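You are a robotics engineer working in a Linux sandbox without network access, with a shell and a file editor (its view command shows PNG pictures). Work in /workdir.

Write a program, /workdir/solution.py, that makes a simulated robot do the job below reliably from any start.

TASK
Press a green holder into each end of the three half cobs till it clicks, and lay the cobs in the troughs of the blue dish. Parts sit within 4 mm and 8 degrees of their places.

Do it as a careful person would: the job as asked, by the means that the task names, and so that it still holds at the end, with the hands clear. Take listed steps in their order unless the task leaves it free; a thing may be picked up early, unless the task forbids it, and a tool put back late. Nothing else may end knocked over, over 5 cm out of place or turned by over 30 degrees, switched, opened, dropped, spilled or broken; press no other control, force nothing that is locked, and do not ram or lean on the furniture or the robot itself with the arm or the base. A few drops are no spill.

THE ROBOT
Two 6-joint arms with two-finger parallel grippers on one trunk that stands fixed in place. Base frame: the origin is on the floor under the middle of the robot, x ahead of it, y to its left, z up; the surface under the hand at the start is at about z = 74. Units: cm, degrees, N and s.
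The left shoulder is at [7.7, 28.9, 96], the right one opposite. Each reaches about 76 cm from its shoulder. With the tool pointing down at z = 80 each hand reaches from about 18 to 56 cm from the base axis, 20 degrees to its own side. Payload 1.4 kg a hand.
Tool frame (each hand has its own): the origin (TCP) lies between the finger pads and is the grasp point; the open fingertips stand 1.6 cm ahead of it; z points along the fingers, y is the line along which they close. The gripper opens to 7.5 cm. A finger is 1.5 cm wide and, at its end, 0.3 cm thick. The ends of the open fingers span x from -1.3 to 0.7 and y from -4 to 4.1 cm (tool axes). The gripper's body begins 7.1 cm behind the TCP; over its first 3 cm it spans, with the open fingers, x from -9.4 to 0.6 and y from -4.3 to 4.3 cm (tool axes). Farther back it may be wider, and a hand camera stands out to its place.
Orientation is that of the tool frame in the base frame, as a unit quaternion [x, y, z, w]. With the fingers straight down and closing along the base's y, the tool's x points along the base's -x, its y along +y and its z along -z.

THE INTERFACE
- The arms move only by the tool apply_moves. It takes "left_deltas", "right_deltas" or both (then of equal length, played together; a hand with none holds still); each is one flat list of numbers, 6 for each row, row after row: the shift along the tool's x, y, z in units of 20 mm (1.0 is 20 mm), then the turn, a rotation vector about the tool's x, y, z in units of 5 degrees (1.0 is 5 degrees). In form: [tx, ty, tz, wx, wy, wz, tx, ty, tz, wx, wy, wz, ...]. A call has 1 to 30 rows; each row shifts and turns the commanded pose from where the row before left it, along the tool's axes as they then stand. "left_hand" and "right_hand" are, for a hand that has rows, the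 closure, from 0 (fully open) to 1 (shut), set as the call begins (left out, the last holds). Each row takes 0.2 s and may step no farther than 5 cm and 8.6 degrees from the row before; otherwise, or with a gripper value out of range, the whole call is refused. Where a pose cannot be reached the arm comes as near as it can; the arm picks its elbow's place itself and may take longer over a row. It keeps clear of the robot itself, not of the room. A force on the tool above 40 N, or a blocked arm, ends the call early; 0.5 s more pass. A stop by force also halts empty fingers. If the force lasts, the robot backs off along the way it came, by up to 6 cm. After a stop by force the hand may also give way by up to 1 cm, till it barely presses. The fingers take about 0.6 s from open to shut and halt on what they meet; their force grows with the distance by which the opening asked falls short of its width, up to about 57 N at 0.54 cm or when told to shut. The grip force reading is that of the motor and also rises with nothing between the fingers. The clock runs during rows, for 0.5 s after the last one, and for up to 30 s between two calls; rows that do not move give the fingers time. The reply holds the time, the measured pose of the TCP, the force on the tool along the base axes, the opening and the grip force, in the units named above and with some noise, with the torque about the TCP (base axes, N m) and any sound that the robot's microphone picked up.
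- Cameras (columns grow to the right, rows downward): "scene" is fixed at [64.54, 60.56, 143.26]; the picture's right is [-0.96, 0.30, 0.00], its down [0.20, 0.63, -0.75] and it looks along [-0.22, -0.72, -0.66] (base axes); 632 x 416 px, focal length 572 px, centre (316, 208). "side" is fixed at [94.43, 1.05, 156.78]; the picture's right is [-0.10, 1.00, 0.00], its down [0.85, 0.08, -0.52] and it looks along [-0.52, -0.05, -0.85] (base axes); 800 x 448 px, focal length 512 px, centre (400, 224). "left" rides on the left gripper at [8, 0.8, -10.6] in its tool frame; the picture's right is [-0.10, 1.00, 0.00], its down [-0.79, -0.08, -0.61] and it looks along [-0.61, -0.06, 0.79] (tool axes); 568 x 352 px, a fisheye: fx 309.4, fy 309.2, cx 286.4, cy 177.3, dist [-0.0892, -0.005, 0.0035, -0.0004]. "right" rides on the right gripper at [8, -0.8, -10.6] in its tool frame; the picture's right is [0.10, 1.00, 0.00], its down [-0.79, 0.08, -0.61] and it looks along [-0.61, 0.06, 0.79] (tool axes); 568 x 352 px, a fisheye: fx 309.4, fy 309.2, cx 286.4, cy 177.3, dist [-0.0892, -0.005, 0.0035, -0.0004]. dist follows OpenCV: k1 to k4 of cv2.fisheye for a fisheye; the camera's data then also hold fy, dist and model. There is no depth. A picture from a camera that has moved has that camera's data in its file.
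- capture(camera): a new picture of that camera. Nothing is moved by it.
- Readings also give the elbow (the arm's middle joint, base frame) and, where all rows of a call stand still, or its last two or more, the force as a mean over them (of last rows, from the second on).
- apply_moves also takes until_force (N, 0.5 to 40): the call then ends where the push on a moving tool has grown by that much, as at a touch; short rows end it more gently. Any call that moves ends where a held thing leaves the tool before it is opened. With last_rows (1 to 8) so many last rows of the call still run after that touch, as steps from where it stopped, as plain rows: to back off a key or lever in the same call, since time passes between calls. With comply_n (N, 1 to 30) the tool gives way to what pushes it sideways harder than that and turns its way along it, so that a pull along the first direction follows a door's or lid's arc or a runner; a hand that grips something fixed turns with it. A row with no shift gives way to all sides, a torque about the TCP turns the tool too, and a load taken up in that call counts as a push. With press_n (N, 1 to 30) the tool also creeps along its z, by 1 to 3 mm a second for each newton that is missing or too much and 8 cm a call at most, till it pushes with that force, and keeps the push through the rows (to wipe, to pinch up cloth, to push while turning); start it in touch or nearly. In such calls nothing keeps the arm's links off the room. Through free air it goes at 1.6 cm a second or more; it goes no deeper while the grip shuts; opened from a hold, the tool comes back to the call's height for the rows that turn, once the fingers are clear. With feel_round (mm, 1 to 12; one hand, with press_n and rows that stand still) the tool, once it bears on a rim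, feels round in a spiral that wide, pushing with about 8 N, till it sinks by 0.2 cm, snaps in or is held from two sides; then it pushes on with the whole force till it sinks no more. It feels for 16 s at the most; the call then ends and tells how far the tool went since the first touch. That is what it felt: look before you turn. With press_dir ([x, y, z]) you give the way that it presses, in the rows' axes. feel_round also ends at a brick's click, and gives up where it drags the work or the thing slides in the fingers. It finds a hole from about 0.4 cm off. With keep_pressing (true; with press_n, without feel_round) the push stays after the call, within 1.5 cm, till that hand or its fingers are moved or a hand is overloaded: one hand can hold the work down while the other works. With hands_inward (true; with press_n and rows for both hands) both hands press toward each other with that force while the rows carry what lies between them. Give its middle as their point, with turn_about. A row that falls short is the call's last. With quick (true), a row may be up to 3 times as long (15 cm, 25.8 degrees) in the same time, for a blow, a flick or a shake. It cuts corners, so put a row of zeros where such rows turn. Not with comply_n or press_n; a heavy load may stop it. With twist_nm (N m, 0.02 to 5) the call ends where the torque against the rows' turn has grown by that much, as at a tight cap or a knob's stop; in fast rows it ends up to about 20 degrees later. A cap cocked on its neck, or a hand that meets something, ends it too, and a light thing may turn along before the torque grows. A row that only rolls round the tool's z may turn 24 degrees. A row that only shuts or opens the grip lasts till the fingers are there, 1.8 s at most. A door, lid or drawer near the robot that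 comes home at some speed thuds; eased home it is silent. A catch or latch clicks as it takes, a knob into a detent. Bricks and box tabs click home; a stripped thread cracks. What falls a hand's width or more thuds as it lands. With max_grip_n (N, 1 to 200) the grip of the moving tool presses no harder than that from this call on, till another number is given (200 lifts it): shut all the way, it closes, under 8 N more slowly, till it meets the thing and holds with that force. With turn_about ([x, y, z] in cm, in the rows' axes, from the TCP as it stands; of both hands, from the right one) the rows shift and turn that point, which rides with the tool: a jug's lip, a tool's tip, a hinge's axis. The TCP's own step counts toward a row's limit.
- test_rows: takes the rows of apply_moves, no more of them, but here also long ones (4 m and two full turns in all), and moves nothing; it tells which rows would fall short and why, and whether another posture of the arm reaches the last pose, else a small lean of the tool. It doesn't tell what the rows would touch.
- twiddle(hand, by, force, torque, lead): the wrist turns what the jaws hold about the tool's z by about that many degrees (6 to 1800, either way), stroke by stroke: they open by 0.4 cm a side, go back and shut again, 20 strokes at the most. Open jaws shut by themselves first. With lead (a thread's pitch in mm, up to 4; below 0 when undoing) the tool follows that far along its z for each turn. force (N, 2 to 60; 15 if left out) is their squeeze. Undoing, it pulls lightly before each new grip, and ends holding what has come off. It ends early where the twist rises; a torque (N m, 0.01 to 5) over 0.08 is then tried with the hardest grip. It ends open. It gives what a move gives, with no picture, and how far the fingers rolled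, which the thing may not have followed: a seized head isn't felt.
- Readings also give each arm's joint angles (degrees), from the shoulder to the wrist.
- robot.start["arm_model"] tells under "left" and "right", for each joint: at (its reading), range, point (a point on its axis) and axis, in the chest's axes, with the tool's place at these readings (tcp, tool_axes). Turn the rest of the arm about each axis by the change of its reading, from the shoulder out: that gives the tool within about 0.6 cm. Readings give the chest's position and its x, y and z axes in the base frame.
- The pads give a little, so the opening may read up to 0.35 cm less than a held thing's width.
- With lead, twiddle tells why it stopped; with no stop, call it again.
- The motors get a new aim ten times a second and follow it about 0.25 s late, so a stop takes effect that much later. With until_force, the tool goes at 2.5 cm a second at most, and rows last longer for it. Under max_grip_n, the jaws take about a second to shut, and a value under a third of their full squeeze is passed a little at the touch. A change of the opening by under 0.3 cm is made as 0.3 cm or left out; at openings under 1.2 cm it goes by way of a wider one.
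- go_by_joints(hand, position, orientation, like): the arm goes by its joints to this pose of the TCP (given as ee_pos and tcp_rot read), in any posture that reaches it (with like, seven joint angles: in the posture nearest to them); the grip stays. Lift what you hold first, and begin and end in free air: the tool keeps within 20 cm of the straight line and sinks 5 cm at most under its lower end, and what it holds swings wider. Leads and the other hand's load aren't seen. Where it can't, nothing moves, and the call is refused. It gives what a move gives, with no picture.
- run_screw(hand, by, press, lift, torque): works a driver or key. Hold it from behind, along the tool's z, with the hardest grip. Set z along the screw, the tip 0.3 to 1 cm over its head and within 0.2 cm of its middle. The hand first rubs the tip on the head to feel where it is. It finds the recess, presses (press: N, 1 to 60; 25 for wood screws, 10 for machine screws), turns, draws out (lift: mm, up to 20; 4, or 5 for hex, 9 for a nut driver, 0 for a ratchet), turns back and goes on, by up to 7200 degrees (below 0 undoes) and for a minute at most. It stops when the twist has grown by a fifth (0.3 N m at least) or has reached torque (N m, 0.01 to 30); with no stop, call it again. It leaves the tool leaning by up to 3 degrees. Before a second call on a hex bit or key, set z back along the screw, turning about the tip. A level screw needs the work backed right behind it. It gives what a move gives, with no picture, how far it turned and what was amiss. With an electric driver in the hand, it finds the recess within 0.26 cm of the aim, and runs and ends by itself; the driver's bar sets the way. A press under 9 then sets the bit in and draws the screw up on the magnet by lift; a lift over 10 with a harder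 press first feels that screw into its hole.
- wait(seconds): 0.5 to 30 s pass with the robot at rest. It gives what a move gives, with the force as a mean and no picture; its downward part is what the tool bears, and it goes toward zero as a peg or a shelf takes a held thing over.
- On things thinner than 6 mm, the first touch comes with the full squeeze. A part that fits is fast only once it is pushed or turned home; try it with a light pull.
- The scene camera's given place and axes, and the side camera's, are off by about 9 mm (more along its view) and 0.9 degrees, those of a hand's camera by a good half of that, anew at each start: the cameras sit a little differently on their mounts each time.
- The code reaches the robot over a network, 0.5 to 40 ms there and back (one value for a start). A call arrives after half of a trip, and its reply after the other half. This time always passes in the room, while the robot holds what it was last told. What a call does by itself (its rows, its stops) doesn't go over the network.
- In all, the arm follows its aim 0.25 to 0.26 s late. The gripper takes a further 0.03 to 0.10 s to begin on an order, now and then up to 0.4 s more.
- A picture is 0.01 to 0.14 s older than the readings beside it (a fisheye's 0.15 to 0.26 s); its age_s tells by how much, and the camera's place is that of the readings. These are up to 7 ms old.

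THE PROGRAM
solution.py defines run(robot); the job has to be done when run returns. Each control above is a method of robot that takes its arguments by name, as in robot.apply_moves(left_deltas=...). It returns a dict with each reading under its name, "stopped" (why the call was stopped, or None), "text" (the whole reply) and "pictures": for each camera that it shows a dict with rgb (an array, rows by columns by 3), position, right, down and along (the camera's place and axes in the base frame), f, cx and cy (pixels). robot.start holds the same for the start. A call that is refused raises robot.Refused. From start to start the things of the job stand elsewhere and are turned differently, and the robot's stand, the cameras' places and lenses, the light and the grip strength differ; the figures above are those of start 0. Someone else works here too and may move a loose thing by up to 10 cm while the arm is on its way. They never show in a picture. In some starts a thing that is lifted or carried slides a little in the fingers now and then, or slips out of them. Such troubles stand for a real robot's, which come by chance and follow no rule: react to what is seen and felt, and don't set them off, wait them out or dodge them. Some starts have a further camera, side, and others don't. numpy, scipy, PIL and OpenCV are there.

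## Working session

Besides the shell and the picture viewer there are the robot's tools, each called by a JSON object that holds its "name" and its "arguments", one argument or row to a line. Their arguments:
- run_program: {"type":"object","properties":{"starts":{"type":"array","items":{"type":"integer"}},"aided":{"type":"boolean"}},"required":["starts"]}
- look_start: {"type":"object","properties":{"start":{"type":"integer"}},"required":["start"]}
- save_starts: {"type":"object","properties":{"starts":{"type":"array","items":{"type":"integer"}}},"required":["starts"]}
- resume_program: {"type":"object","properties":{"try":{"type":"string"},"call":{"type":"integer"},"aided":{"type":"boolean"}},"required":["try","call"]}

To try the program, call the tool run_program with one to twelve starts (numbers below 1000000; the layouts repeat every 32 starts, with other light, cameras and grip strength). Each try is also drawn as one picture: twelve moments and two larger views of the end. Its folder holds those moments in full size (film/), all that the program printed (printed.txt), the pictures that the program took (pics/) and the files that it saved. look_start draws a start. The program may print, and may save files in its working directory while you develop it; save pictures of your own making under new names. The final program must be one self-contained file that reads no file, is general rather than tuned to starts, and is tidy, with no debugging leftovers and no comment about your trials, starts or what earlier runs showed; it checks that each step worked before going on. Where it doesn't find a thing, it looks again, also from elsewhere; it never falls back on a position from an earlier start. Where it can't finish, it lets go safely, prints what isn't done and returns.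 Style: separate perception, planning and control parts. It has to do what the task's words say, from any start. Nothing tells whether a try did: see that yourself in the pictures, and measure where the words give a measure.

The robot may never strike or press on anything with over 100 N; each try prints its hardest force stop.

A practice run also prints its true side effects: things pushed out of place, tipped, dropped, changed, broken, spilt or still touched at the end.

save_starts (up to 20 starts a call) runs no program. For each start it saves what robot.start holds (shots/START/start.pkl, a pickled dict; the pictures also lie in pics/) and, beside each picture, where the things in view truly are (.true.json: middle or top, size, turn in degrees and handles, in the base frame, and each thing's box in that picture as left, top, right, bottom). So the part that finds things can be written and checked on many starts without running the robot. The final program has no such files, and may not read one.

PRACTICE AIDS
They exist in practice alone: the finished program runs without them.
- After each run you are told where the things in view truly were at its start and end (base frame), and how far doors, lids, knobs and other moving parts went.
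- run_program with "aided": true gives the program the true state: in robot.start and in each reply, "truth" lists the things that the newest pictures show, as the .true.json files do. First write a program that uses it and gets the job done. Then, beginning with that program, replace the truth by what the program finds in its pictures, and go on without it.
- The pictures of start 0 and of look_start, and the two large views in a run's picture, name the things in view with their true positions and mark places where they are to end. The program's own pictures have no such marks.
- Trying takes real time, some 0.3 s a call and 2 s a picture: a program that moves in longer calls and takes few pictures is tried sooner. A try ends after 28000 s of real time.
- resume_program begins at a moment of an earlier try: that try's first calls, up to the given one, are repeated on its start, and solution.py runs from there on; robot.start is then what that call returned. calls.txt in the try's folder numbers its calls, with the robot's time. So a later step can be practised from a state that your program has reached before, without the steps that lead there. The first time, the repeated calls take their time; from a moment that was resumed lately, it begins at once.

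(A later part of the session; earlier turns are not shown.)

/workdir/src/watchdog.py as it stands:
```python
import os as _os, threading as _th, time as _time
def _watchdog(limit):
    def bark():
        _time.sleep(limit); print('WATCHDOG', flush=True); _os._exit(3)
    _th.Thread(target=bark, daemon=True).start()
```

{"name": "run_program", "arguments": {
  "starts": [1024,1025,1026,1027,1028,1029,1030,1031,1037,1038,1039,1044]
}}

```text
start 1024: the program ran to its end; ended at 1012 s after 653 calls; force stops 0; side effects: none; picture: runs/032_start1024/film.png
truly, at the start (base frame, cm): corn dish middle [52.3, -9.2, 75.0], turned -138.0 degrees; half corn cob middle [54.2, 15.4, 76.2], turned -163.0 degrees; half corn cob middle [39.1, -0.3, 76.2], turned -131.0 degrees; half corn cob middle [29.1, -11.1, 76.2], turned -72.0 degrees; corn holder middle [46.5, 7.9, 74.9], turned -121.0 degrees; corn holder middle [63.3, 2.4, 74.9], turned -92.0 degrees; corn holder middle [74.4, -1.6, 74.9], turned -121.0 degrees; corn holder middle [44.9, -20.5, 74.9], turned -25.0 degrees; corn holder middle [36.4, -27.7, 74.9], turned 5.0 degrees; corn holder middle [40.0, -32.0, 74.9], turned 56.0 degrees; crooked bamboo piece middle [19.6, -27.5, 75.0], turned -45.0 degrees; zigzag bamboo piece middle [27.8, -37.0, 75.0], turned -133.0 degrees; tee bamboo piece middle [17.0, -39.3, 75.0], turned -47.0 degrees; thick bamboo piece middle [25.1, -47.4, 75.0], turned 41.0 degrees; leaflet middle [66.6, -29.2, 87.3], turned -137.0 degrees
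truly, at the end (base frame, cm): corn dish middle [54.5, -7.1, 75.0], turned -138.0 degrees; half corn cob middle [50.1, -2.1, 76.9], turned 41.0 degrees; half corn cob middle [54.5, -7.1, 76.9], turned -139.0 degrees; half corn cob middle [58.9, -12.1, 77.0], turned -138.0 degrees; corn holder middle [49.8, -11.2, 76.9], turned -48.0 degrees; corn holder middle [59.1, -3.0, 76.9], turned -49.0 degrees; corn holder middle [45.4, -6.2, 76.9], turned 132.0 degrees; corn holder middle [63.6, -7.9, 77.0], turned 132.0 degrees; corn holder middle [54.3, -16.2, 77.0], turned -48.0 degrees; corn holder middle [54.8, 2.0, 76.9], turned -49.0 degrees; zigzag bamboo piece middle [27.8, -37.0, 75.0], turned -133.0 degrees; crooked bamboo piece middle [19.6, -27.5, 75.0], turned -45.0 degrees; thick bamboo piece middle [25.1, -47.4, 75.0], turned 41.0 degrees; tee bamboo piece middle [17.0, -39.3, 75.0], turned -47.0 degrees; hooked bamboo piece middle [10.5, -31.0, 75.0], turned -131.0 degrees; leaflet middle [66.6, -29.2, 87.3], turned -137.0 degrees
Trouble: the views of the parts do not agree
Trouble: a holder is not where it was
Trouble: stopped in row 5 (left hand): the held thing left the tool; the commanded pose is now the measured one
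Done.

start 1025: the program ran to its end; ended at 758 s after 479 calls; force stops 0; side effects: none; picture: runs/032_start1025/film.png
truly, at the start (base frame, cm): corn dish middle [55.8, -0.6, 75.0], turned -127.0 degrees; half corn cob middle [57.4, 22.5, 76.2], turned 30.0 degrees; half corn cob middle [41.5, 10.3, 76.2], turned -135.0 degrees; half corn cob middle [34.6, -4.5, 76.2], turned 35.0 degrees; corn holder middle [62.1, 16.6, 74.9], turned -108.0 degrees; corn holder middle [65.8, 9.1, 74.9], turned -34.0 degrees; corn holder middle [75.7, 10.2, 74.9], turned -176.0 degrees; corn holder middle [50.9, -13.3, 74.9], turned -53.0 degrees; corn holder middle [33.8, -14.3, 74.9], turned 53.0 degrees; corn holder middle [41.3, -10.5, 74.9], turned 55.0 degrees; crooked bamboo piece middle [23.1, -16.9, 75.0], turned -45.0 degrees; zigzag bamboo piece middle [31.3, -26.4, 75.0], turned -133.0 degrees; tee bamboo piece middle [20.5, -28.7, 75.0], turned -47.0 degrees; hooked bamboo piece middle [14.0, -20.4, 75.0], turned -131.0 degrees; thick bamboo piece middle [28.6, -36.8, 75.0], turned 41.0 degrees; iron frame middle [14.5, -44.2, 74.9], turned -135.0 degrees
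truly, at the end (base frame, cm): corn dish middle [55.8, -0.6, 75.0], turned -127.0 degrees; half corn cob middle [50.5, 3.5, 77.0], turned -127.0 degrees; half corn cob middle [55.8, -0.7, 77.0], turned -127.0 degrees; half corn cob middle [60.9, -4.6, 77.0], turned 53.0 degrees; corn holder middle [64.6, 0.3, 77.0], turned -37.0 degrees; corn holder middle [57.1, -9.5, 77.0], turned -37.0 degrees; corn holder middle [59.6, 4.3, 77.0], turned -37.0 degrees; corn holder middle [54.2, 8.5, 77.0], turned -37.0 degrees; corn holder middle [52.0, -5.6, 77.0], turned -37.0 degrees; corn holder middle [46.7, -1.4, 77.0], turned 143.0 degrees; zigzag bamboo piece middle [31.3, -26.4, 75.0], turned -133.0 degrees; thick bamboo piece middle [28.6, -36.8, 75.0], turned 41.0 degrees; tee bamboo piece middle [20.5, -28.7, 75.0], turned -47.0 degrees; crooked bamboo piece middle [23.1, -16.9, 75.0], turned -45.0 degrees; hooked bamboo piece middle [14.0, -20.4, 75.0], turned -131.0 degrees; leaflet middle [30.2, -59.9, 87.3], turned -135.0 degrees
Done.

start 1026: the program ran to its end; ended at 876 s after 519 calls; force stops 0; side effects: none; picture: runs/032_start1026/film.png
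truly, at the start (base frame, cm): corn dish middle [51.8, -11.7, 75.0], turned -135.0 degrees; half corn cob middle [56.2, 13.9, 76.2], turned 91.0 degrees; half corn cob middle [42.4, 2.9, 76.2], turned -113.0 degrees; half corn cob middle [30.6, -9.3, 76.2], turned 49.0 degrees; corn holder middle [65.8, 6.0, 74.9], turned -114.0 degrees; corn holder middle [59.6, -1.4, 74.9], turned -65.0 degrees; corn holder middle [72.3, -1.8, 74.9], turned -144.0 degrees; corn holder middle [37.1, -15.9, 74.9], turned -24.0 degrees; corn holder middle [32.9, -28.9, 74.9], turned 45.0 degrees; corn holder middle [45.6, -28.0, 74.9], turned 52.0 degrees; crooked bamboo piece middle [19.6, -27.5, 75.0], turned -45.0 degrees; zigzag bamboo piece middle [27.8, -37.0, 75.0], turned -133.0 degrees; leaflet middle [69.4, -26.1, 87.3], turned -135.0 degrees; tee bamboo piece middle [17.0, -39.3, 75.0], turned -47.0 degrees; thick bamboo piece middle [25.1, -47.4, 75.0], turned 41.0 degrees
truly, at the end (base frame, cm): corn dish middle [51.8, -11.7, 75.0], turned -135.0 degrees; half corn cob middle [47.2, -7.0, 77.0], turned -135.0 degrees; half corn cob middle [51.7, -11.6, 76.9], turned -135.0 degrees; half corn cob middle [56.3, -16.3, 76.9], turned 45.0 degrees; corn holder middle [51.9, -20.7, 76.9], turned -45.0 degrees; corn holder middle [60.7, -11.9, 76.9], turned -45.0 degrees; corn holder middle [47.3, -16.0, 76.9], turned -45.0 degrees; corn holder middle [56.1, -7.2, 76.9], turned -45.0 degrees; corn holder middle [51.6, -2.6, 77.0], turned -45.0 degrees; corn holder middle [42.9, -11.4, 76.9], turned -45.0 degrees; zigzag bamboo piece middle [27.8, -37.0, 75.0], turned -133.0 degrees; crooked bamboo piece middle [19.6, -27.5, 75.0], turned -45.0 degrees; tee bamboo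 piece middle [17.0, -39.3, 75.0], turned -47.0 degrees; thick bamboo piece middle [25.1, -47.4, 75.0], turned 41.0 degrees; leaflet middle [69.4, -26.1, 87.3], turned -135.0 degrees; iron frame middle [11.0, -54.8, 74.9], turned -135.0 degrees
Done.

start 1027: the program ran to its end; ended at 836 s after 513 calls; force stops 0; side effects: none; picture: runs/032_start1027/film.png
truly, at the start (base frame, cm): corn dish middle [53.3, -4.4, 75.0], turned -134.0 degrees; half corn cob middle [58.2, 24.1, 76.2], turned 0.0 degrees; half corn cob middle [47.1, 13.5, 76.2], turned -138.0 degrees; half corn cob middle [27.8, -4.3, 76.2], turned -152.0 degrees; corn holder middle [68.7, 15.1, 74.9], turned -114.0 degrees; corn holder middle [64.7, 0.5, 74.9], turned -59.0 degrees; corn holder middle [68.7, 7.1, 74.9], turned -158.0 degrees; corn holder middle [43.9, -9.3, 74.9], turned -43.0 degrees; corn holder middle [33.6, -18.0, 74.9], turned 35.0 degrees; corn holder middle [38.9, -22.8, 74.9], turned 91.0 degrees; crooked bamboo piece middle [19.6, -20.4, 75.0], turned -45.0 degrees; zigzag bamboo piece middle [27.8, -29.9, 75.0], turned -133.0 degrees; tee bamboo piece middle [17.0, -32.2, 75.0], turned -47.0 degrees; thick bamboo piece middle [25.1, -40.4, 75.0], turned 41.0 degrees; leaflet middle [69.0, -20.3, 87.3], turned -136.0 degrees
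truly, at the end (base frame, cm): corn dish middle [53.3, -4.4, 75.0], turned -134.0 degrees; half corn cob middle [53.1, -4.6, 76.9], turned -133.0 degrees; half corn cob middle [58.0, -8.9, 77.0], turned -135.0 degrees; half corn cob middle [48.5, 0.1, 77.0], turned 46.0 degrees; corn holder middle [57.3, -0.1, 76.9], turned 137.0 degrees; corn holder middle [44.2, -4.4, 76.9], turned 137.0 degrees; corn holder middle [62.5, -4.5, 76.9], turned -46.0 degrees; corn holder middle [52.8, 4.6, 77.0], turned -44.0 degrees; corn holder middle [48.8, -9.2, 76.9], turned -43.0 degrees; corn holder middle [53.6, -13.3, 76.9], turned -45.0 degrees; zigzag bamboo piece middle [27.8, -29.9, 75.0], turned -133.0 degrees; thick bamboo piece middle [25.1, -40.4, 75.0], turned 41.0 degrees; crooked bamboo piece middle [19.6, -20.4, 75.0], turned -45.0 degrees; tee bamboo piece middle [17.0, -32.2, 75.0], turned -47.0 degrees; iron frame middle [11.0, -47.7, 74.9], turned -135.0 degrees; leaflet middle [26.6, -63.4, 87.3], turned -135.0 degrees
Done.

start 1028: the program ran to its end; ended at 783 s after 467 calls; force stops 0; side effects: none; picture: runs/032_start1028/film.png
truly, at the start (base frame, cm): corn dish middle [54.1, -2.0, 75.0], turned -136.0 degrees; half corn cob middle [57.1, 21.9, 76.2], turned -178.0 degrees; half corn cob middle [43.0, 10.9, 76.2], turned -141.0 degrees; half corn cob middle [26.0, -9.6, 76.2], turned 129.0 degrees; corn holder middle [68.5, 14.3, 74.9], turned -124.0 degrees; corn holder middle [64.5, 9.1, 74.9], turned -53.0 degrees; corn holder middle [72.1, 6.6, 74.9], turned -139.0 degrees; corn holder middle [37.5, -10.8, 74.9], turned -21.0 degrees; corn holder middle [37.6, -22.4, 74.9], turned 43.0 degrees; corn holder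 middle [47.0, -19.0, 74.9], turned 74.0 degrees; crooked bamboo piece middle [19.6, -20.4, 75.0], turned -45.0 degrees; zigzag bamboo piece middle [27.8, -29.9, 75.0], turned -133.0 degrees; hooked bamboo piece middle [10.5, -23.9, 75.0], turned -131.0 degrees; tee bamboo piece middle [17.0, -32.2, 75.0], turned -47.0 degrees; thick bamboo piece middle [25.1, -40.4, 75.0], turned 41.0 degrees
truly, at the end (base frame, cm): corn dish middle [54.1, -2.0, 75.0], turned -136.0 degrees; half corn cob middle [54.2, -2.1, 77.0], turned -136.0 degrees; half corn cob middle [58.8, -6.7, 76.9], turned -135.0 degrees; half corn cob middle [49.7, 2.8, 76.9], turned 44.0 degrees; corn holder middle [54.4, -11.1, 76.9], turned -45.0 degrees; corn holder middle [63.2, -2.3, 76.9], turned -45.0 degrees; corn holder middle [58.6, 2.2, 77.0], turned -46.0 degrees; corn holder middle [49.7, -6.5, 77.0], turned -46.0 degrees; corn holder middle [45.2, -1.6, 76.9], turned 135.0 degrees; corn holder middle [54.1, 7.1, 76.9], turned -46.0 degrees; zigzag bamboo piece middle [27.8, -29.9, 75.0], turned -133.0 degrees; thick bamboo piece middle [25.1, -40.4, 75.0], turned 41.0 degrees; crooked bamboo piece middle [19.6, -20.4, 75.0], turned -45.0 degrees; tee bamboo piece middle [17.0, -32.2, 75.0], turned -47.0 degrees; hooked bamboo piece middle [10.5, -23.9, 75.0], turned -131.0 degrees; leaflet middle [67.5, -21.4, 87.3], turned -137.0 degrees
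Done.

start 1029: the program ran to its end; ended at 929 s after 587 calls; force stops 0; side effects: none; picture: runs/032_start1029/film.png
truly, at the start (base frame, cm): corn dish middle [56.8, -1.6, 75.0], turned -135.0 degrees; half corn cob middle [57.8, 24.0, 76.2], turned 46.0 degrees; half corn cob middle [45.0, 14.7, 76.2], turned -129.0 degrees; half corn cob middle [29.2, -3.7, 76.2], turned -49.0 degrees; corn holder middle [68.0, 19.1, 74.9], turned -119.0 degrees; corn holder middle [65.4, 7.6, 74.9], turned -62.0 degrees; corn holder middle [75.6, 14.2, 74.9], turned -148.0 degrees; corn holder middle [42.1, -7.7, 74.9], turned -14.0 degrees; corn holder middle [33.7, -15.8, 74.9], turned 24.0 degrees; corn holder middle [45.1, -21.8, 74.9], turned 66.0 degrees; leaflet middle [30.2, -59.9, 87.3], turned -135.0 degrees; thick bamboo piece middle [28.6, -36.8, 75.0], turned 41.0 degrees; iron frame middle [14.5, -44.2, 74.9], turned -135.0 degrees; zigzag bamboo piece middle [31.3, -26.4, 75.0], turned -133.0 degrees; tee bamboo piece middle [20.5, -28.7, 75.0], turned -47.0 degrees; notched bamboo piece middle [6.8, -58.0, 75.0], turned -42.0 degrees
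truly, at the end (base frame, cm): corn dish middle [56.8, -1.6, 75.0], turned -135.0 degrees; half corn cob middle [56.6, -1.7, 76.9], turned -135.0 degrees; half corn cob middle [52.1, 3.0, 76.9], turned -135.0 degrees; half corn cob middle [61.3, -6.3, 76.9], turned -135.0 degrees; corn holder middle [56.9, -10.7, 76.9], turned -45.0 degrees; corn holder middle [47.7, -1.4, 76.9], turned -45.0 degrees; corn holder middle [56.5, 7.3, 76.9], turned -45.0 degrees; corn holder middle [65.7, -1.9, 76.9], turned 135.0 degrees; corn holder middle [61.0, 2.7, 76.9], turned -45.0 degrees; corn holder middle [52.2, -6.1, 76.9], turned -45.0 degrees; zigzag bamboo piece middle [31.3, -26.4, 75.0], turned -133.0 degrees; thick bamboo piece middle [28.6, -36.8, 75.0], turned 41.0 degrees; tee bamboo piece middle [20.5, -28.7, 75.0], turned -47.0 degrees; crooked bamboo piece middle [23.1, -16.9, 75.0], turned -45.0 degrees; hooked bamboo piece middle [14.0, -20.4, 75.0], turned -131.0 degrees; leaflet middle [30.2, -59.9, 87.3], turned -135.0 degrees
Trouble: something is in the way of the left hand
Trouble: a holder is not where it was
Trouble: something is in the way of the right hand
Done.

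start 1030: the program ran to its end; ended at 834 s after 523 calls; force stops 0; side effects: none; picture: runs/032_start1030/film.png
truly, at the start (base frame, cm): corn dish middle [54.2, -10.1, 75.0], turned -128.0 degrees; half corn cob middle [54.2, 14.4, 76.2], turned 117.0 degrees; half corn cob middle [39.8, -0.8, 76.2], turned -138.0 degrees; half corn cob middle [30.2, -9.5, 76.2], turned -99.0 degrees; corn holder middle [65.4, 5.5, 74.9], turned -123.0 degrees; corn holder middle [59.5, 0.4, 74.9], turned -42.0 degrees; corn holder middle [71.9, 3.3, 74.9], turned -165.0 degrees; corn holder middle [42.8, -16.3, 74.9], turned -38.0 degrees; corn holder middle [31.5, -26.6, 74.9], turned -4.0 degrees; corn holder middle [40.9, -30.3, 74.9], turned 51.0 degrees; crooked bamboo piece middle [19.6, -27.5, 75.0], turned -45.0 degrees; zigzag bamboo piece middle [27.8, -37.0, 75.0], turned -133.0 degrees; tee bamboo piece middle [17.0, -39.3, 75.0], turned -47.0 degrees; thick bamboo piece middle [25.1, -47.4, 75.0], turned 41.0 degrees; leaflet middle [69.1, -28.1, 87.3], turned -135.0 degrees
truly, at the end (base frame, cm): corn dish middle [54.2, -10.1, 75.0], turned -128.0 degrees; half corn cob middle [49.0, -6.0, 76.9], turned 53.0 degrees; half corn cob middle [59.4, -14.2, 76.9], turned -128.0 degrees; half corn cob middle [54.3, -10.0, 76.9], turned -128.0 degrees; corn holder middle [55.6, -19.1, 76.9], turned -38.0 degrees; corn holder middle [58.1, -5.1, 76.9], turned 142.0 degrees; corn holder middle [63.3, -9.3, 76.9], turned -38.0 degrees; corn holder middle [50.5, -14.9, 76.9], turned -38.0 degrees; corn holder middle [45.3, -10.9, 76.9], turned -37.0 degrees; corn holder middle [52.8, -1.1, 76.9], turned -37.0 degrees; zigzag bamboo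 piece middle [27.8, -37.0, 75.0], turned -133.0 degrees; crooked bamboo piece middle [19.6, -27.5, 75.0], turned -45.0 degrees; tee bamboo piece middle [17.0, -39.3, 75.0], turned -47.0 degrees; thick bamboo piece middle [25.1, -47.4, 75.0], turned 41.0 degrees; leaflet middle [69.1, -28.1, 87.3], turned -135.0 degrees; iron frame middle [11.0, -54.8, 74.9], turned -135.0 degrees
Trouble: stopped in row 6 (left hand): the held thing left the tool; the commanded pose is now the measured one
Done.

start 1031: the program ran to its end; ended at 754 s after 470 calls; force stops 0; side effects: none; picture: runs/032_start1031/film.png
truly, at the start (base frame, cm): corn dish middle [53.3, -1.4, 75.0], turned -126.0 degrees; half corn cob middle [56.1, 24.7, 76.2], turned 39.0 degrees; half corn cob middle [37.3, 8.0, 76.2], turned -126.0 degrees; half corn cob middle [28.7, -4.8, 76.2], turned -94.0 degrees; corn holder middle [63.4, 14.4, 74.9], turned -93.0 degrees; corn holder middle [62.1, 7.0, 74.9], turned -60.0 degrees; corn holder middle [68.2, 9.8, 74.9], turned -133.0 degrees; corn holder middle [37.5, -10.9, 74.9], turned -13.0 degrees; corn holder middle [47.2, -14.5, 74.9], turned 1.0 degrees; corn holder middle [37.5, -22.7, 74.9], turned 78.0 degrees; crooked bamboo piece middle [19.6, -20.4, 75.0], turned -45.0 degrees; zigzag bamboo piece middle [27.8, -29.9, 75.0], turned -133.0 degrees; tee bamboo piece middle [17.0, -32.2, 75.0], turned -47.0 degrees; hooked bamboo piece middle [10.5, -23.9, 75.0], turned -131.0 degrees; thick bamboo piece middle [25.1, -40.4, 75.0], turned 41.0 degrees; leaflet middle [66.3, -22.3, 87.3], turned -134.0 degrees
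truly, at the end (base frame, cm): corn dish middle [53.3, -1.4, 75.0], turned -126.0 degrees; half corn cob middle [48.1, 2.5, 76.9], turned 54.0 degrees; half corn cob middle [53.2, -1.5, 77.0], turned -127.0 degrees; half corn cob middle [58.6, -5.5, 76.9], turned -126.0 degrees; corn holder middle [57.0, 3.5, 77.0], turned -37.0 degrees; corn holder middle [49.5, -6.4, 77.0], turned -37.0 degrees; corn holder middle [44.4, -2.5, 76.9], turned 144.0 degrees; corn holder middle [54.9, -10.5, 76.9], turned -36.0 degrees; corn holder middle [51.8, 7.5, 76.9], turned -36.0 degrees; corn holder middle [62.3, -0.5, 76.9], turned 144.0 degrees; zigzag bamboo piece middle [27.8, -29.9, 75.0], turned -133.0 degrees; thick bamboo piece middle [25.1, -40.4, 75.0], turned 41.0 degrees; tee bamboo piece middle [17.0, -32.2, 75.0], turned -47.0 degrees; crooked bamboo piece middle [19.6, -20.4, 75.0], turned -45.0 degrees; hooked bamboo piece middle [10.5, -23.9, 75.0], turned -131.0 degrees; leaflet middle [26.6, -63.4, 87.3], turned -135.0 degrees
Trouble: a holder is not where it was
Done.

start 1037: the program ran to its end; ended at 782 s after 476 calls; force stops 0; side effects: none; picture: runs/032_start1037/film.png
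truly, at the start (base frame, cm): corn dish middle [38.0, 39.7, 75.0], turned -92.0 degrees; half corn cob middle [24.4, 60.1, 76.2], turned 179.0 degrees; half corn cob middle [21.4, 48.3, 76.2], turned -73.0 degrees; half corn cob middle [25.5, 24.1, 76.2], turned 73.0 degrees; corn holder middle [36.4, 63.1, 74.9], turned -41.0 degrees; corn holder middle [38.8, 53.5, 74.9], turned -53.0 degrees; corn holder middle [49.2, 62.3, 74.9], turned -123.0 degrees; corn holder middle [39.5, 26.5, 74.9], turned 25.0 degrees; corn holder middle [40.1, 12.9, 74.9], turned 57.0 degrees; corn holder middle [46.9, 23.7, 74.9], turned 76.0 degrees; crooked bamboo piece middle [28.3, 4.4, 75.0], turned 0.0 degrees; hooked bamboo piece middle [24.3, -4.5, 75.0], turned -86.0 degrees; tee bamboo piece middle [34.8, -5.8, 75.0], turned -2.0 degrees; zigzag bamboo piece middle [40.8, 3.5, 75.0], turned -88.0 degrees; long bamboo piece middle [27.1, -14.8, 75.0], turned -87.0 degrees; thick bamboo piece middle [46.3, -5.8, 75.0], turned 86.0 degrees
truly, at the end (base frame, cm): corn dish middle [38.0, 39.7, 75.0], turned -92.0 degrees; half corn cob middle [31.4, 40.0, 76.9], turned -92.0 degrees; half corn cob middle [38.1, 39.9, 76.9], turned -92.0 degrees; half corn cob middle [44.5, 39.6, 76.9], turned -92.0 degrees; corn holder middle [31.3, 33.8, 76.9], turned 178.0 degrees; corn holder middle [37.9, 33.7, 76.9], turned 178.0 degrees; corn holder middle [31.6, 46.2, 76.9], turned 178.0 degrees; corn holder middle [44.3, 33.4, 76.9], turned 178.0 degrees; corn holder middle [44.7, 45.8, 76.9], turned -2.0 degrees; corn holder middle [38.3, 46.1, 76.9], turned -2.0 degrees; stepped bamboo piece middle [33.8, -36.2, 75.0], turned -93.0 degrees; square bamboo piece middle [26.0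, -28.2, 75.0], turned -82.0 degrees; iron frame middle [41.5, -21.0, 74.9], turned -90.0 degrees; notched bamboo piece middle [45.8, -36.2, 75.0], turned 3.0 degrees; long bamboo piece middle [27.1, -14.8, 75.0], turned -87.0 degrees; leaflet middle [61.7, 33.7, 87.3], turned -91.0 degrees
Done.

start 1038: the program ran to its end; ended at 762 s after 463 calls; force stops 0; side effects: none; picture: runs/032_start1038/film.png
truly, at the start (base frame, cm): corn dish middle [50.1, 35.7, 75.0], turned -86.0 degrees; half corn cob middle [34.1, 53.4, 76.2], turned -107.0 degrees; half corn cob middle [32.2, 32.5, 76.2], turned -100.0 degrees; half corn cob middle [33.6, 14.0, 76.2], turned -36.0 degrees; corn holder middle [42.8, 56.0, 74.9], turned -46.0 degrees; corn holder middle [49.5, 47.9, 74.9], turned -14.0 degrees; corn holder middle [52.4, 56.5, 74.9], turned -136.0 degrees; corn holder middle [44.9, 22.8, 74.9], turned -4.0 degrees; corn holder middle [56.1, 7.2, 74.9], turned 92.0 degrees; corn holder middle [55.3, 16.6, 74.9], turned 130.0 degrees; crooked bamboo piece middle [38.3, -0.6, 75.0], turned 0.0 degrees; hooked bamboo piece middle [34.3, -9.5, 75.0], turned -86.0 degrees; tee bamboo piece middle [44.8, -10.8, 75.0], turned -2.0 degrees; zigzag bamboo piece middle [50.8, -1.5, 75.0], turned -88.0 degrees; long bamboo piece middle [37.1, -19.8, 75.0], turned -87.0 degrees; thick bamboo piece middle [56.3, -10.8, 75.0], turned 86.0 degrees
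truly, at the end (base frame, cm): corn dish middle [50.0, 35.7, 75.0], turned -86.0 degrees; half corn cob middle [50.0, 35.7, 76.9], turned 94.0 degrees; half corn cob middle [43.5, 35.3, 77.0], turned -86.0 degrees; half corn cob middle [56.5, 36.3, 77.0], turned 94.0 degrees; corn holder middle [43.9, 29.1, 76.9], turned -176.0 degrees; corn holder middle [49.6, 41.9, 76.9], turned 4.0 degrees; corn holder middle [43.1, 41.5, 76.9], turned -176.0 degrees; corn holder middle [56.9, 30.1, 77.0], turned -176.0 degrees; corn holder middle [56.1, 42.5, 77.0], turned -176.0 degrees; corn holder middle [50.4, 29.5, 76.9], turned 4.0 degrees; square bamboo piece middle [36.0, -33.2, 75.0], turned -82.0 degrees; long bamboo piece middle [37.1, -19.8, 75.0], turned -87.0 degrees; stepped bamboo piece middle [43.8, -41.2, 75.0], turned -93.0 degrees; iron frame middle [51.5, -26.0, 74.9], turned -90.0 degrees; hooked bamboo piece middle [34.3, -9.5, 75.0], turned -86.0 degrees; tee bamboo piece middle [44.8, -10.8, 75.0], turned -2.0 degrees
Done.

start 1039: the program ran to its end; ended at 1046 s after 625 calls; force stops 0; side effects: none; picture: runs/032_start1039/film.png
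truly, at the start (base frame, cm): corn dish middle [59.2, -6.0, 75.0], turned -133.0 degrees; half corn cob middle [60.4, 19.6, 76.2], turned -141.0 degrees; half corn cob middle [49.4, 8.8, 76.2], turned -150.0 degrees; half corn cob middle [33.0, -11.2, 76.2], turned -179.0 degrees; corn holder middle [73.2, 11.7, 74.9], turned -86.0 degrees; corn holder middle [66.0, 9.5, 74.9], turned -38.0 degrees; corn holder middle [72.9, -0.3, 74.9], turned -130.0 degrees; corn holder middle [42.3, -8.1, 74.9], turned -33.0 degrees; corn holder middle [42.8, -18.9, 74.9], turned 34.0 degrees; corn holder middle [53.4, -22.8, 74.9], turned 57.0 degrees; crooked bamboo piece middle [26.7, -20.4, 75.0], turned -45.0 degrees; zigzag bamboo piece middle [34.9, -29.9, 75.0], turned -133.0 degrees; hooked bamboo piece middle [17.5, -23.9, 75.0], turned -131.0 degrees; tee bamboo piece middle [24.0, -32.2, 75.0], turned -47.0 degrees; thick bamboo piece middle [32.2, -40.4, 75.0], turned 41.0 degrees; long bamboo piece middle [12.2, -33.2, 75.0], turned -132.0 degrees
truly, at the end (base frame, cm): corn dish middle [59.1, -5.9, 75.0], turned -132.0 degrees; half corn cob middle [59.0, -6.0, 76.9], turned -132.0 degrees; half corn cob middle [64.1, -10.3, 77.0], turned -132.0 degrees; half corn cob middle [54.3, -1.3, 76.9], turned 48.0 degrees; corn holder middle [58.5, 3.3, 76.9], turned 138.0 degrees; corn holder middle [68.3, -5.7, 76.9], turned -42.0 degrees; corn holder middle [59.9, -14.9, 77.0], turned -42.0 degrees; corn holder middle [63.2, -1.4, 76.9], turned -42.0 degrees; corn holder middle [54.8, -10.6, 76.9], turned -42.0 degrees; corn holder middle [50.2, -5.9, 76.9], turned -42.0 degrees; zigzag bamboo piece middle [34.9, -29.9, 75.0], turned -133.0 degrees; tee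 bamboo piece middle [24.0, -32.2, 75.0], turned -47.0 degrees; crooked bamboo piece middle [26.7, -20.4, 75.0], turned -45.0 degrees; thick bamboo piece middle [32.2, -40.4, 75.0], turned 41.0 degrees; hooked bamboo piece middle [17.5, -23.9, 75.0], turned -131.0 degrees; long bamboo piece middle [12.2, -33.2, 75.0], turned -132.0 degrees
Trouble: stopped in row 6 (left hand): the held thing left the tool; the commanded pose is now the measured one
Done.

start 1044: the program ran to its end; ended at 954 s after 620 calls; force stops 0; side effects: none; picture: runs/032_start1044/film.png
truly, at the start (base frame, cm): corn dish middle [61.6, 6.3, 75.0], turned -137.0 degrees; half corn cob middle [56.0, 25.5, 76.2], turned -104.0 degrees; half corn cob middle [45.1, 14.9, 76.2], turned -144.0 degrees; half corn cob middle [34.8, -0.4, 76.2], turned 25.0 degrees; corn holder middle [69.4, 24.3, 74.9], turned -112.0 degrees; corn holder middle [68.7, 14.3, 74.9], turned -39.0 degrees; corn holder middle [74.4, 18.9, 74.9], turned -167.0 degrees; corn holder middle [55.6, -9.5, 74.9], turned -18.0 degrees; corn holder middle [48.8, -6.7, 74.9], turned 48.0 degrees; corn holder middle [45.5, -16.1, 74.9], turned 46.0 degrees; leaflet middle [33.7, -56.3, 87.3], turned -135.0 degrees; thick bamboo piece middle [32.2, -33.3, 75.0], turned 41.0 degrees; iron frame middle [18.0, -40.7, 74.9], turned -135.0 degrees; tee bamboo piece middle [24.0, -25.2, 75.0], turned -47.0 degrees; zigzag bamboo piece middle [34.9, -22.8, 75.0], turned -133.0 degrees; notched bamboo piece middle [10.3, -54.4, 75.0], turned -42.0 degrees
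truly, at the end (base frame, cm): corn dish middle [61.5, 6.3, 75.0], turned -137.0 degrees; half corn cob middle [61.5, 6.2, 76.9], turned 43.0 degrees; half corn cob middle [57.0, 11.0, 77.0], turned -137.0 degrees; half corn cob middle [66.1, 1.5, 76.9], turned 43.0 degrees; corn holder middle [61.5, -2.8, 76.9], turned -47.0 degrees; corn holder middle [70.6, 5.7, 76.9], turned -47.0 degrees; corn holder middle [66.0, 10.4, 76.9], turned -47.0 degrees; corn holder middle [56.9, 1.9, 76.9], turned 133.0 degrees; corn holder middle [52.4, 6.8, 77.0], turned 133.0 degrees; corn holder middle [61.5, 15.2, 77.0], turned -47.0 degrees; thick bamboo piece middle [32.2, -33.3, 75.0], turned 41.0 degrees; zigzag bamboo piece middle [34.9, -22.8, 75.0], turned -133.0 degrees; tee bamboo piece middle [24.0, -25.2, 75.0], turned -47.0 degrees; crooked bamboo piece middle [26.7, -13.4, 75.0], turned -45.0 degrees; iron frame middle [18.0, -40.7, 74.9], turned -135.0 degrees; leaflet middle [33.7, -56.3, 87.3], turned -135.0 degrees
Trouble: a holder is not where it was
Trouble: something is in the way of the left hand
Done.
```

```bash
cd /workdir && cat > tools/measure.py <<'E'
"""stdin lines: start | dish x y yaw | 3 cobs x y yaw | 6 holders x y"""
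import sys,numpy as np
for l in sys.stdin:
    n,d,c,h=[np.array(p.split(),float) for p in l.split('|')];c=c.reshape(3,3);h=h.reshape(-1,2)
    a=np.radians(d[2]);R=np.array([[np.cos(a),np.sin(a)],[-np.sin(a),np.cos(a)]]);L=(c[:,:2]-d[:2])@R.T;k=np.round(L[:,1]/6.55);L[:,1]-=6.55*k
    ang=abs((c[:,2]-d[2]+90)%180-90);e=np.linalg.norm(L,axis=1)
    seats=np.concatenate([c[:,:2]+s*6.2*np.c_[np.cos(np.radians(c[:,2])),np.sin(np.radians(c[:,2]))] for s in(-1,1)])
    he=np.linalg.norm(seats[:,None]-h,axis=-1).min(1).max() if len(h) else 0
    print(int(n[0]),'OK ' if sorted(k)==[-1,0,1] and e.max()<.4 and ang.max()<8 and he<.4 else 'BAD','cobs',e.round(2),'angle',ang.max(),'holders %.2f'%he)
E
python3 tools/measure.py <<'E'
1024|54.5 -7.1 -138|50.1 -2.1 41 54.5 -7.1 -139 58.9 -12.1 -138|49.8 -11.2 59.1 -3.0 45.4 -6.2 63.6 -7.9 54.3 -16.2 54.8 2.0
1025|55.8 -0.6 -127|50.5 3.5 -127 55.8 -0.7 -127 60.9 -4.6 53|64.6 0.3 57.1 -9.5 59.6 4.3 54.2 8.5 52.0 -5.6 46.7 -1.4
1026|51.8 -11.7 -135|47.2 -7.0 -135 51.7 -11.6 -135 56.3 -16.3 45|51.9 -20.7 60.7 -11.9 47.3 -16.0 56.1 -7.2 51.6 -2.6 42.9 -11.4
1027|53.3 -4.4 -134|53.1 -4.6 -133 58.0 -8.9 -135 48.5 0.1 46|57.3 -0.1 44.2 -4.4 62.5 -4.5 52.8 4.6 48.8 -9.2 53.6 -13.3
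1028|54.1 -2.0 -136|54.2 -2.1 -136 58.8 -6.7 -135 49.7 2.8 44|54.4 -11.1 63.2 -2.3 58.6 2.2 49.7 -6.5 45.2 -1.6 54.1 7.1
1029|56.8 -1.6 -135|56.6 -1.7 -135 52.1 3.0 -135 61.3 -6.3 -135|56.9 -10.7 47.7 -1.4 56.5 7.3 65.7 -1.9 61.0 2.7 52.2 -6.1
1030|54.2 -10.1 -128|49.0 -6.0 53 59.4 -14.2 -128 54.3 -10.0 -128|55.6 -19.1 58.1 -5.1 63.3 -9.3 50.5 -14.9 45.3 -10.9 52.8 -1.1
1031|53.3 -1.4 -126|48.1 2.5 54 53.2 -1.5 -127 58.6 -5.5 -126|57.0 3.5 49.5 -6.4 44.4 -2.5 54.9 -10.5 51.8 7.5 62.3 -0.5
1037|38.0 39.7 -92|31.4 40.0 -92 38.1 39.9 -92 44.5 39.6 -92|31.3 33.8 37.9 33.7 31.6 46.2 44.3 33.4 44.7 45.8 38.3 46.1
1038|50.0 35.7 -86|50.0 35.7 94 43.5 35.3 -86 56.5 36.3 94|43.9 29.1 49.6 41.9 43.1 41.5 56.9 30.1 56.1 42.5 50.4 29.5
1039|59.1 -5.9 -132|59.0 -6.0 -132 64.1 -10.3 -132 54.3 -1.3 48|58.5 3.3 68.3 -5.7 59.9 -14.9 63.2 -1.4 54.8 -10.6 50.2 -5.9
1044|61.5 6.3 -137|61.5 6.2 43 57.0 11.0 -137 66.1 1.5 43|61.5 -2.8 70.6 5.7 66.0 10.4 56.9 1.9 52.4 6.8 61.5 15.2
E
ls runs/032_start1024 runs/032_start1024/film; cat runs/032_start1024/printed.txt; python3 -c "
from PIL import Image; print(Image.open('runs/032_start1024/film.png').size)"; for s in runs/032_*; do echo -n "$(grep -c -i snap $s/calls.txt) "; done; head -c 600 runs/032_start1024/calls.txt
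```

```text
1024 OK  cobs [0.13 0.   0.13] angle 1.0 holders 0.11
1025 OK  cobs [0.17 0.1  0.14] angle 0.0 holders 0.09
1026 OK  cobs [0.08 0.14 0.14] angle 0.0 holders 0.09
1027 OK  cobs [0.28 0.05 0.1 ] angle 1.0 holders 0.12
1028 OK  cobs [0.14 0.15 0.17] angle 1.0 holders 0.10
1029 OK  cobs [0.22 0.08 0.15] angle 0.0 holders 0.09
1030 OK  cobs [0.08 0.08 0.14] angle 1.0 holders 0.09
1031 OK  cobs [0.11 0.14 0.25] angle 1.0 holders 0.08
1037 OK  cobs [0.09 0.22 0.14] angle 0.0 holders 0.12
1038 OK  cobs [0.   0.07 0.15] angle 0.0 holders 0.04
1039 OK  cobs [0.14 0.13 0.23] angle 0.0 holders 0.05
1044 OK  cobs [0.1  0.1  0.13] angle 0.0 holders 0.10
runs/032_start1024:
calls.txt
film
film.png
pics
printed.txt
solution.py

runs/032_start1024/film:
00_0s.png
01_56s.png
02_87s.png
03_149s.png
04_205s.png
05_323s.png
06_448s.png
07_620s.png
08_726s.png
09_869s.png
10_937s.png
11_1012s.png
Trouble: the views of the parts do not agree
Trouble: a holder is not where it was
Trouble: stopped in row 5 (left hand): the held thing left the tool; the commanded pose is now the measured one
Done.
(1280, 1000)
0 0 0 0 0 0 0 0 0 0 0 0 1 2.4 s apply_moves
2 4.1 s apply_moves
3 4.1 s capture
4 4.2 s capture
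5 9.1 s apply_moves
6 9.1 s capture
7 11.8 s apply_moves
8 11.8 s capture
9 14.4 s apply_moves
10 14.4 s capture
11 19.0 s apply_moves
12 19.0 s capture
13 21.5 s apply_moves
14 21.5 s capture
15 23.9 s apply_moves
16 23.9 s capture
17 26.0 s apply_moves
18 26.0 s capture
19 30.2 s apply_moves
20 33.8 s apply_moves
21 33.8 s capture
22 40.3 s apply_moves
23 40.3 s capture
24 42.1 s apply_moves
25 42.1 s capture
26 47.8 s apply_moves
27 47.8 s capture
28 52.6 s apply_moves
29 52.6 s capture
30 56.3 s apply_moves
31 56.3 s c
```

View /workdir/runs/032_start1024/film.png

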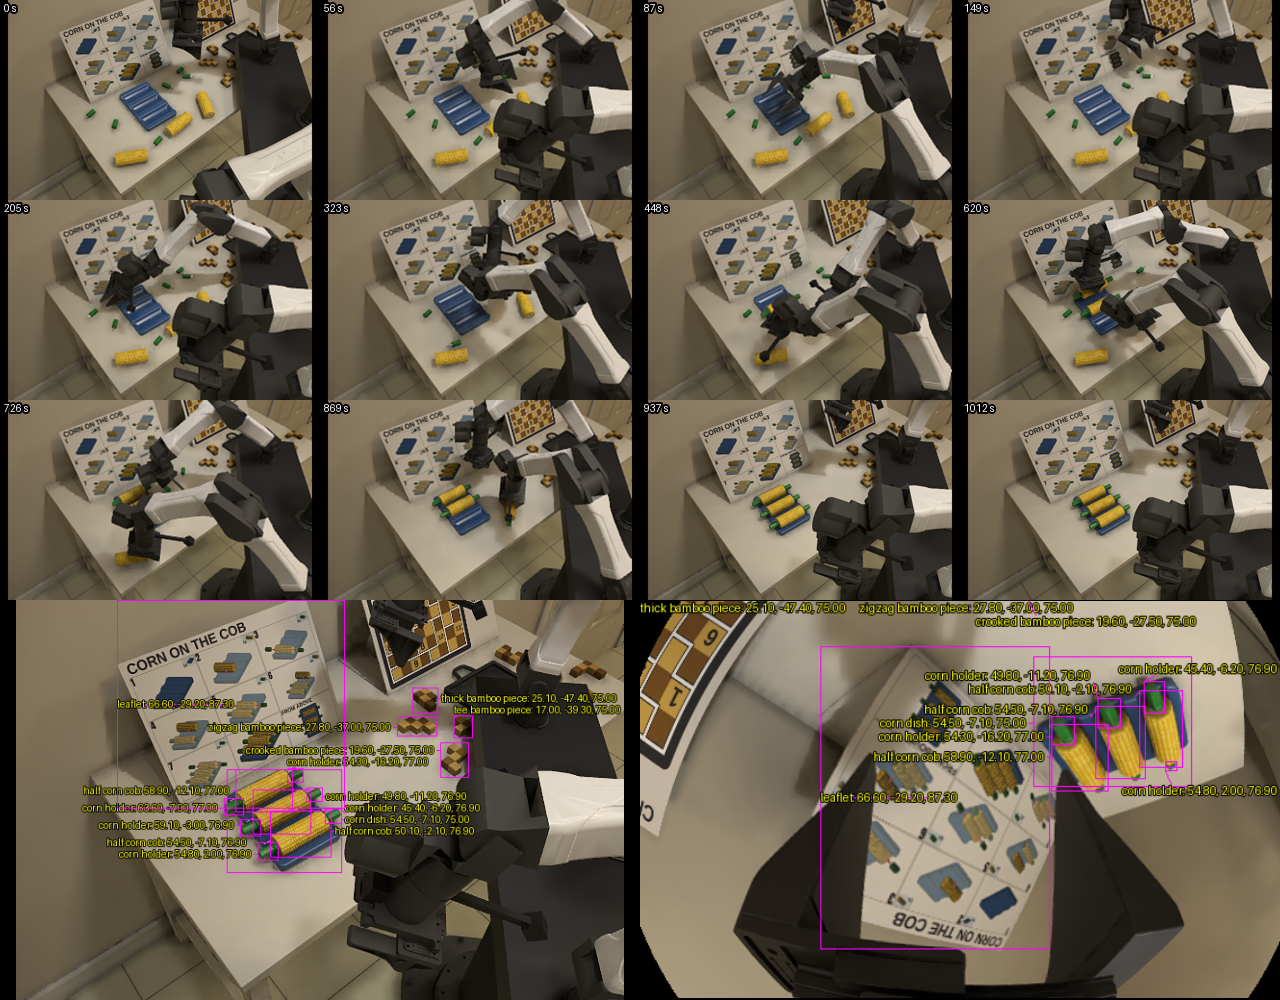

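```bash
cd /workdir && ls -la solution.py && md5sum solution.py && wc -l solution.py && ls runs | tail -15 && cat tools/measure.py && cat tools/build.sh
```

```text
-rw-r--r-- 1 agent agent 122909 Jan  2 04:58 solution.py
46f09a92bc6d60fd518f0b6f89cff009  solution.py
2399 solution.py
031_start96
031_start98
031_start99
032_start1024
032_start1025
032_start1026
032_start1027
032_start1028
032_start1029
032_start1030
032_start1031
032_start1037
032_start1038
032_start1039
032_start1044
"""stdin lines: start | dish x y yaw | 3 cobs x y yaw | 6 holders x y"""
import sys,numpy as np
for l in sys.stdin:
    n,d,c,h=[np.array(p.split(),float) for p in l.split('|')];c=c.reshape(3,3);h=h.reshape(-1,2)
    a=np.radians(d[2]);R=np.array([[np.cos(a),np.sin(a)],[-np.sin(a),np.cos(a)]]);L=(c[:,:2]-d[:2])@R.T;k=np.round(L[:,1]/6.55);L[:,1]-=6.55*k
    ang=abs((c[:,2]-d[2]+90)%180-90);e=np.linalg.norm(L,axis=1)
    seats=np.concatenate([c[:,:2]+s*6.2*np.c_[np.cos(np.radians(c[:,2])),np.sin(np.radians(c[:,2]))] for s in(-1,1)])
    he=np.linalg.norm(seats[:,None]-h,axis=-1).min(1).max() if len(h) else 0
    print(int(n[0]),'OK ' if sorted(k)==[-1,0,1] and e.max()<.4 and ang.max()<8 and he<.4 else 'BAD','cobs',e.round(2),'angle',ang.max(),'holders %.2f'%he)
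#!/bin/bash
# build.sh [dev|final] [out]
cd /workdir; out=${2:-solution.py}
python3 - "$1" "$out" <<'P'
import sys
s='\n\n'.join(open(f'/workdir/parts/{p}.py').read() for p in('p1_model','p2_see','p3_plan','p4_act'))
if sys.argv[1] in('dev','noside'): s+='\n\nNO_SIDE = %s\n'%(sys.argv[1]=='noside')+open('/workdir/src/watchdog.py').read()+open('/workdir/src/dev.py').read()
open(sys.argv[2],'w').write(s)
P
```

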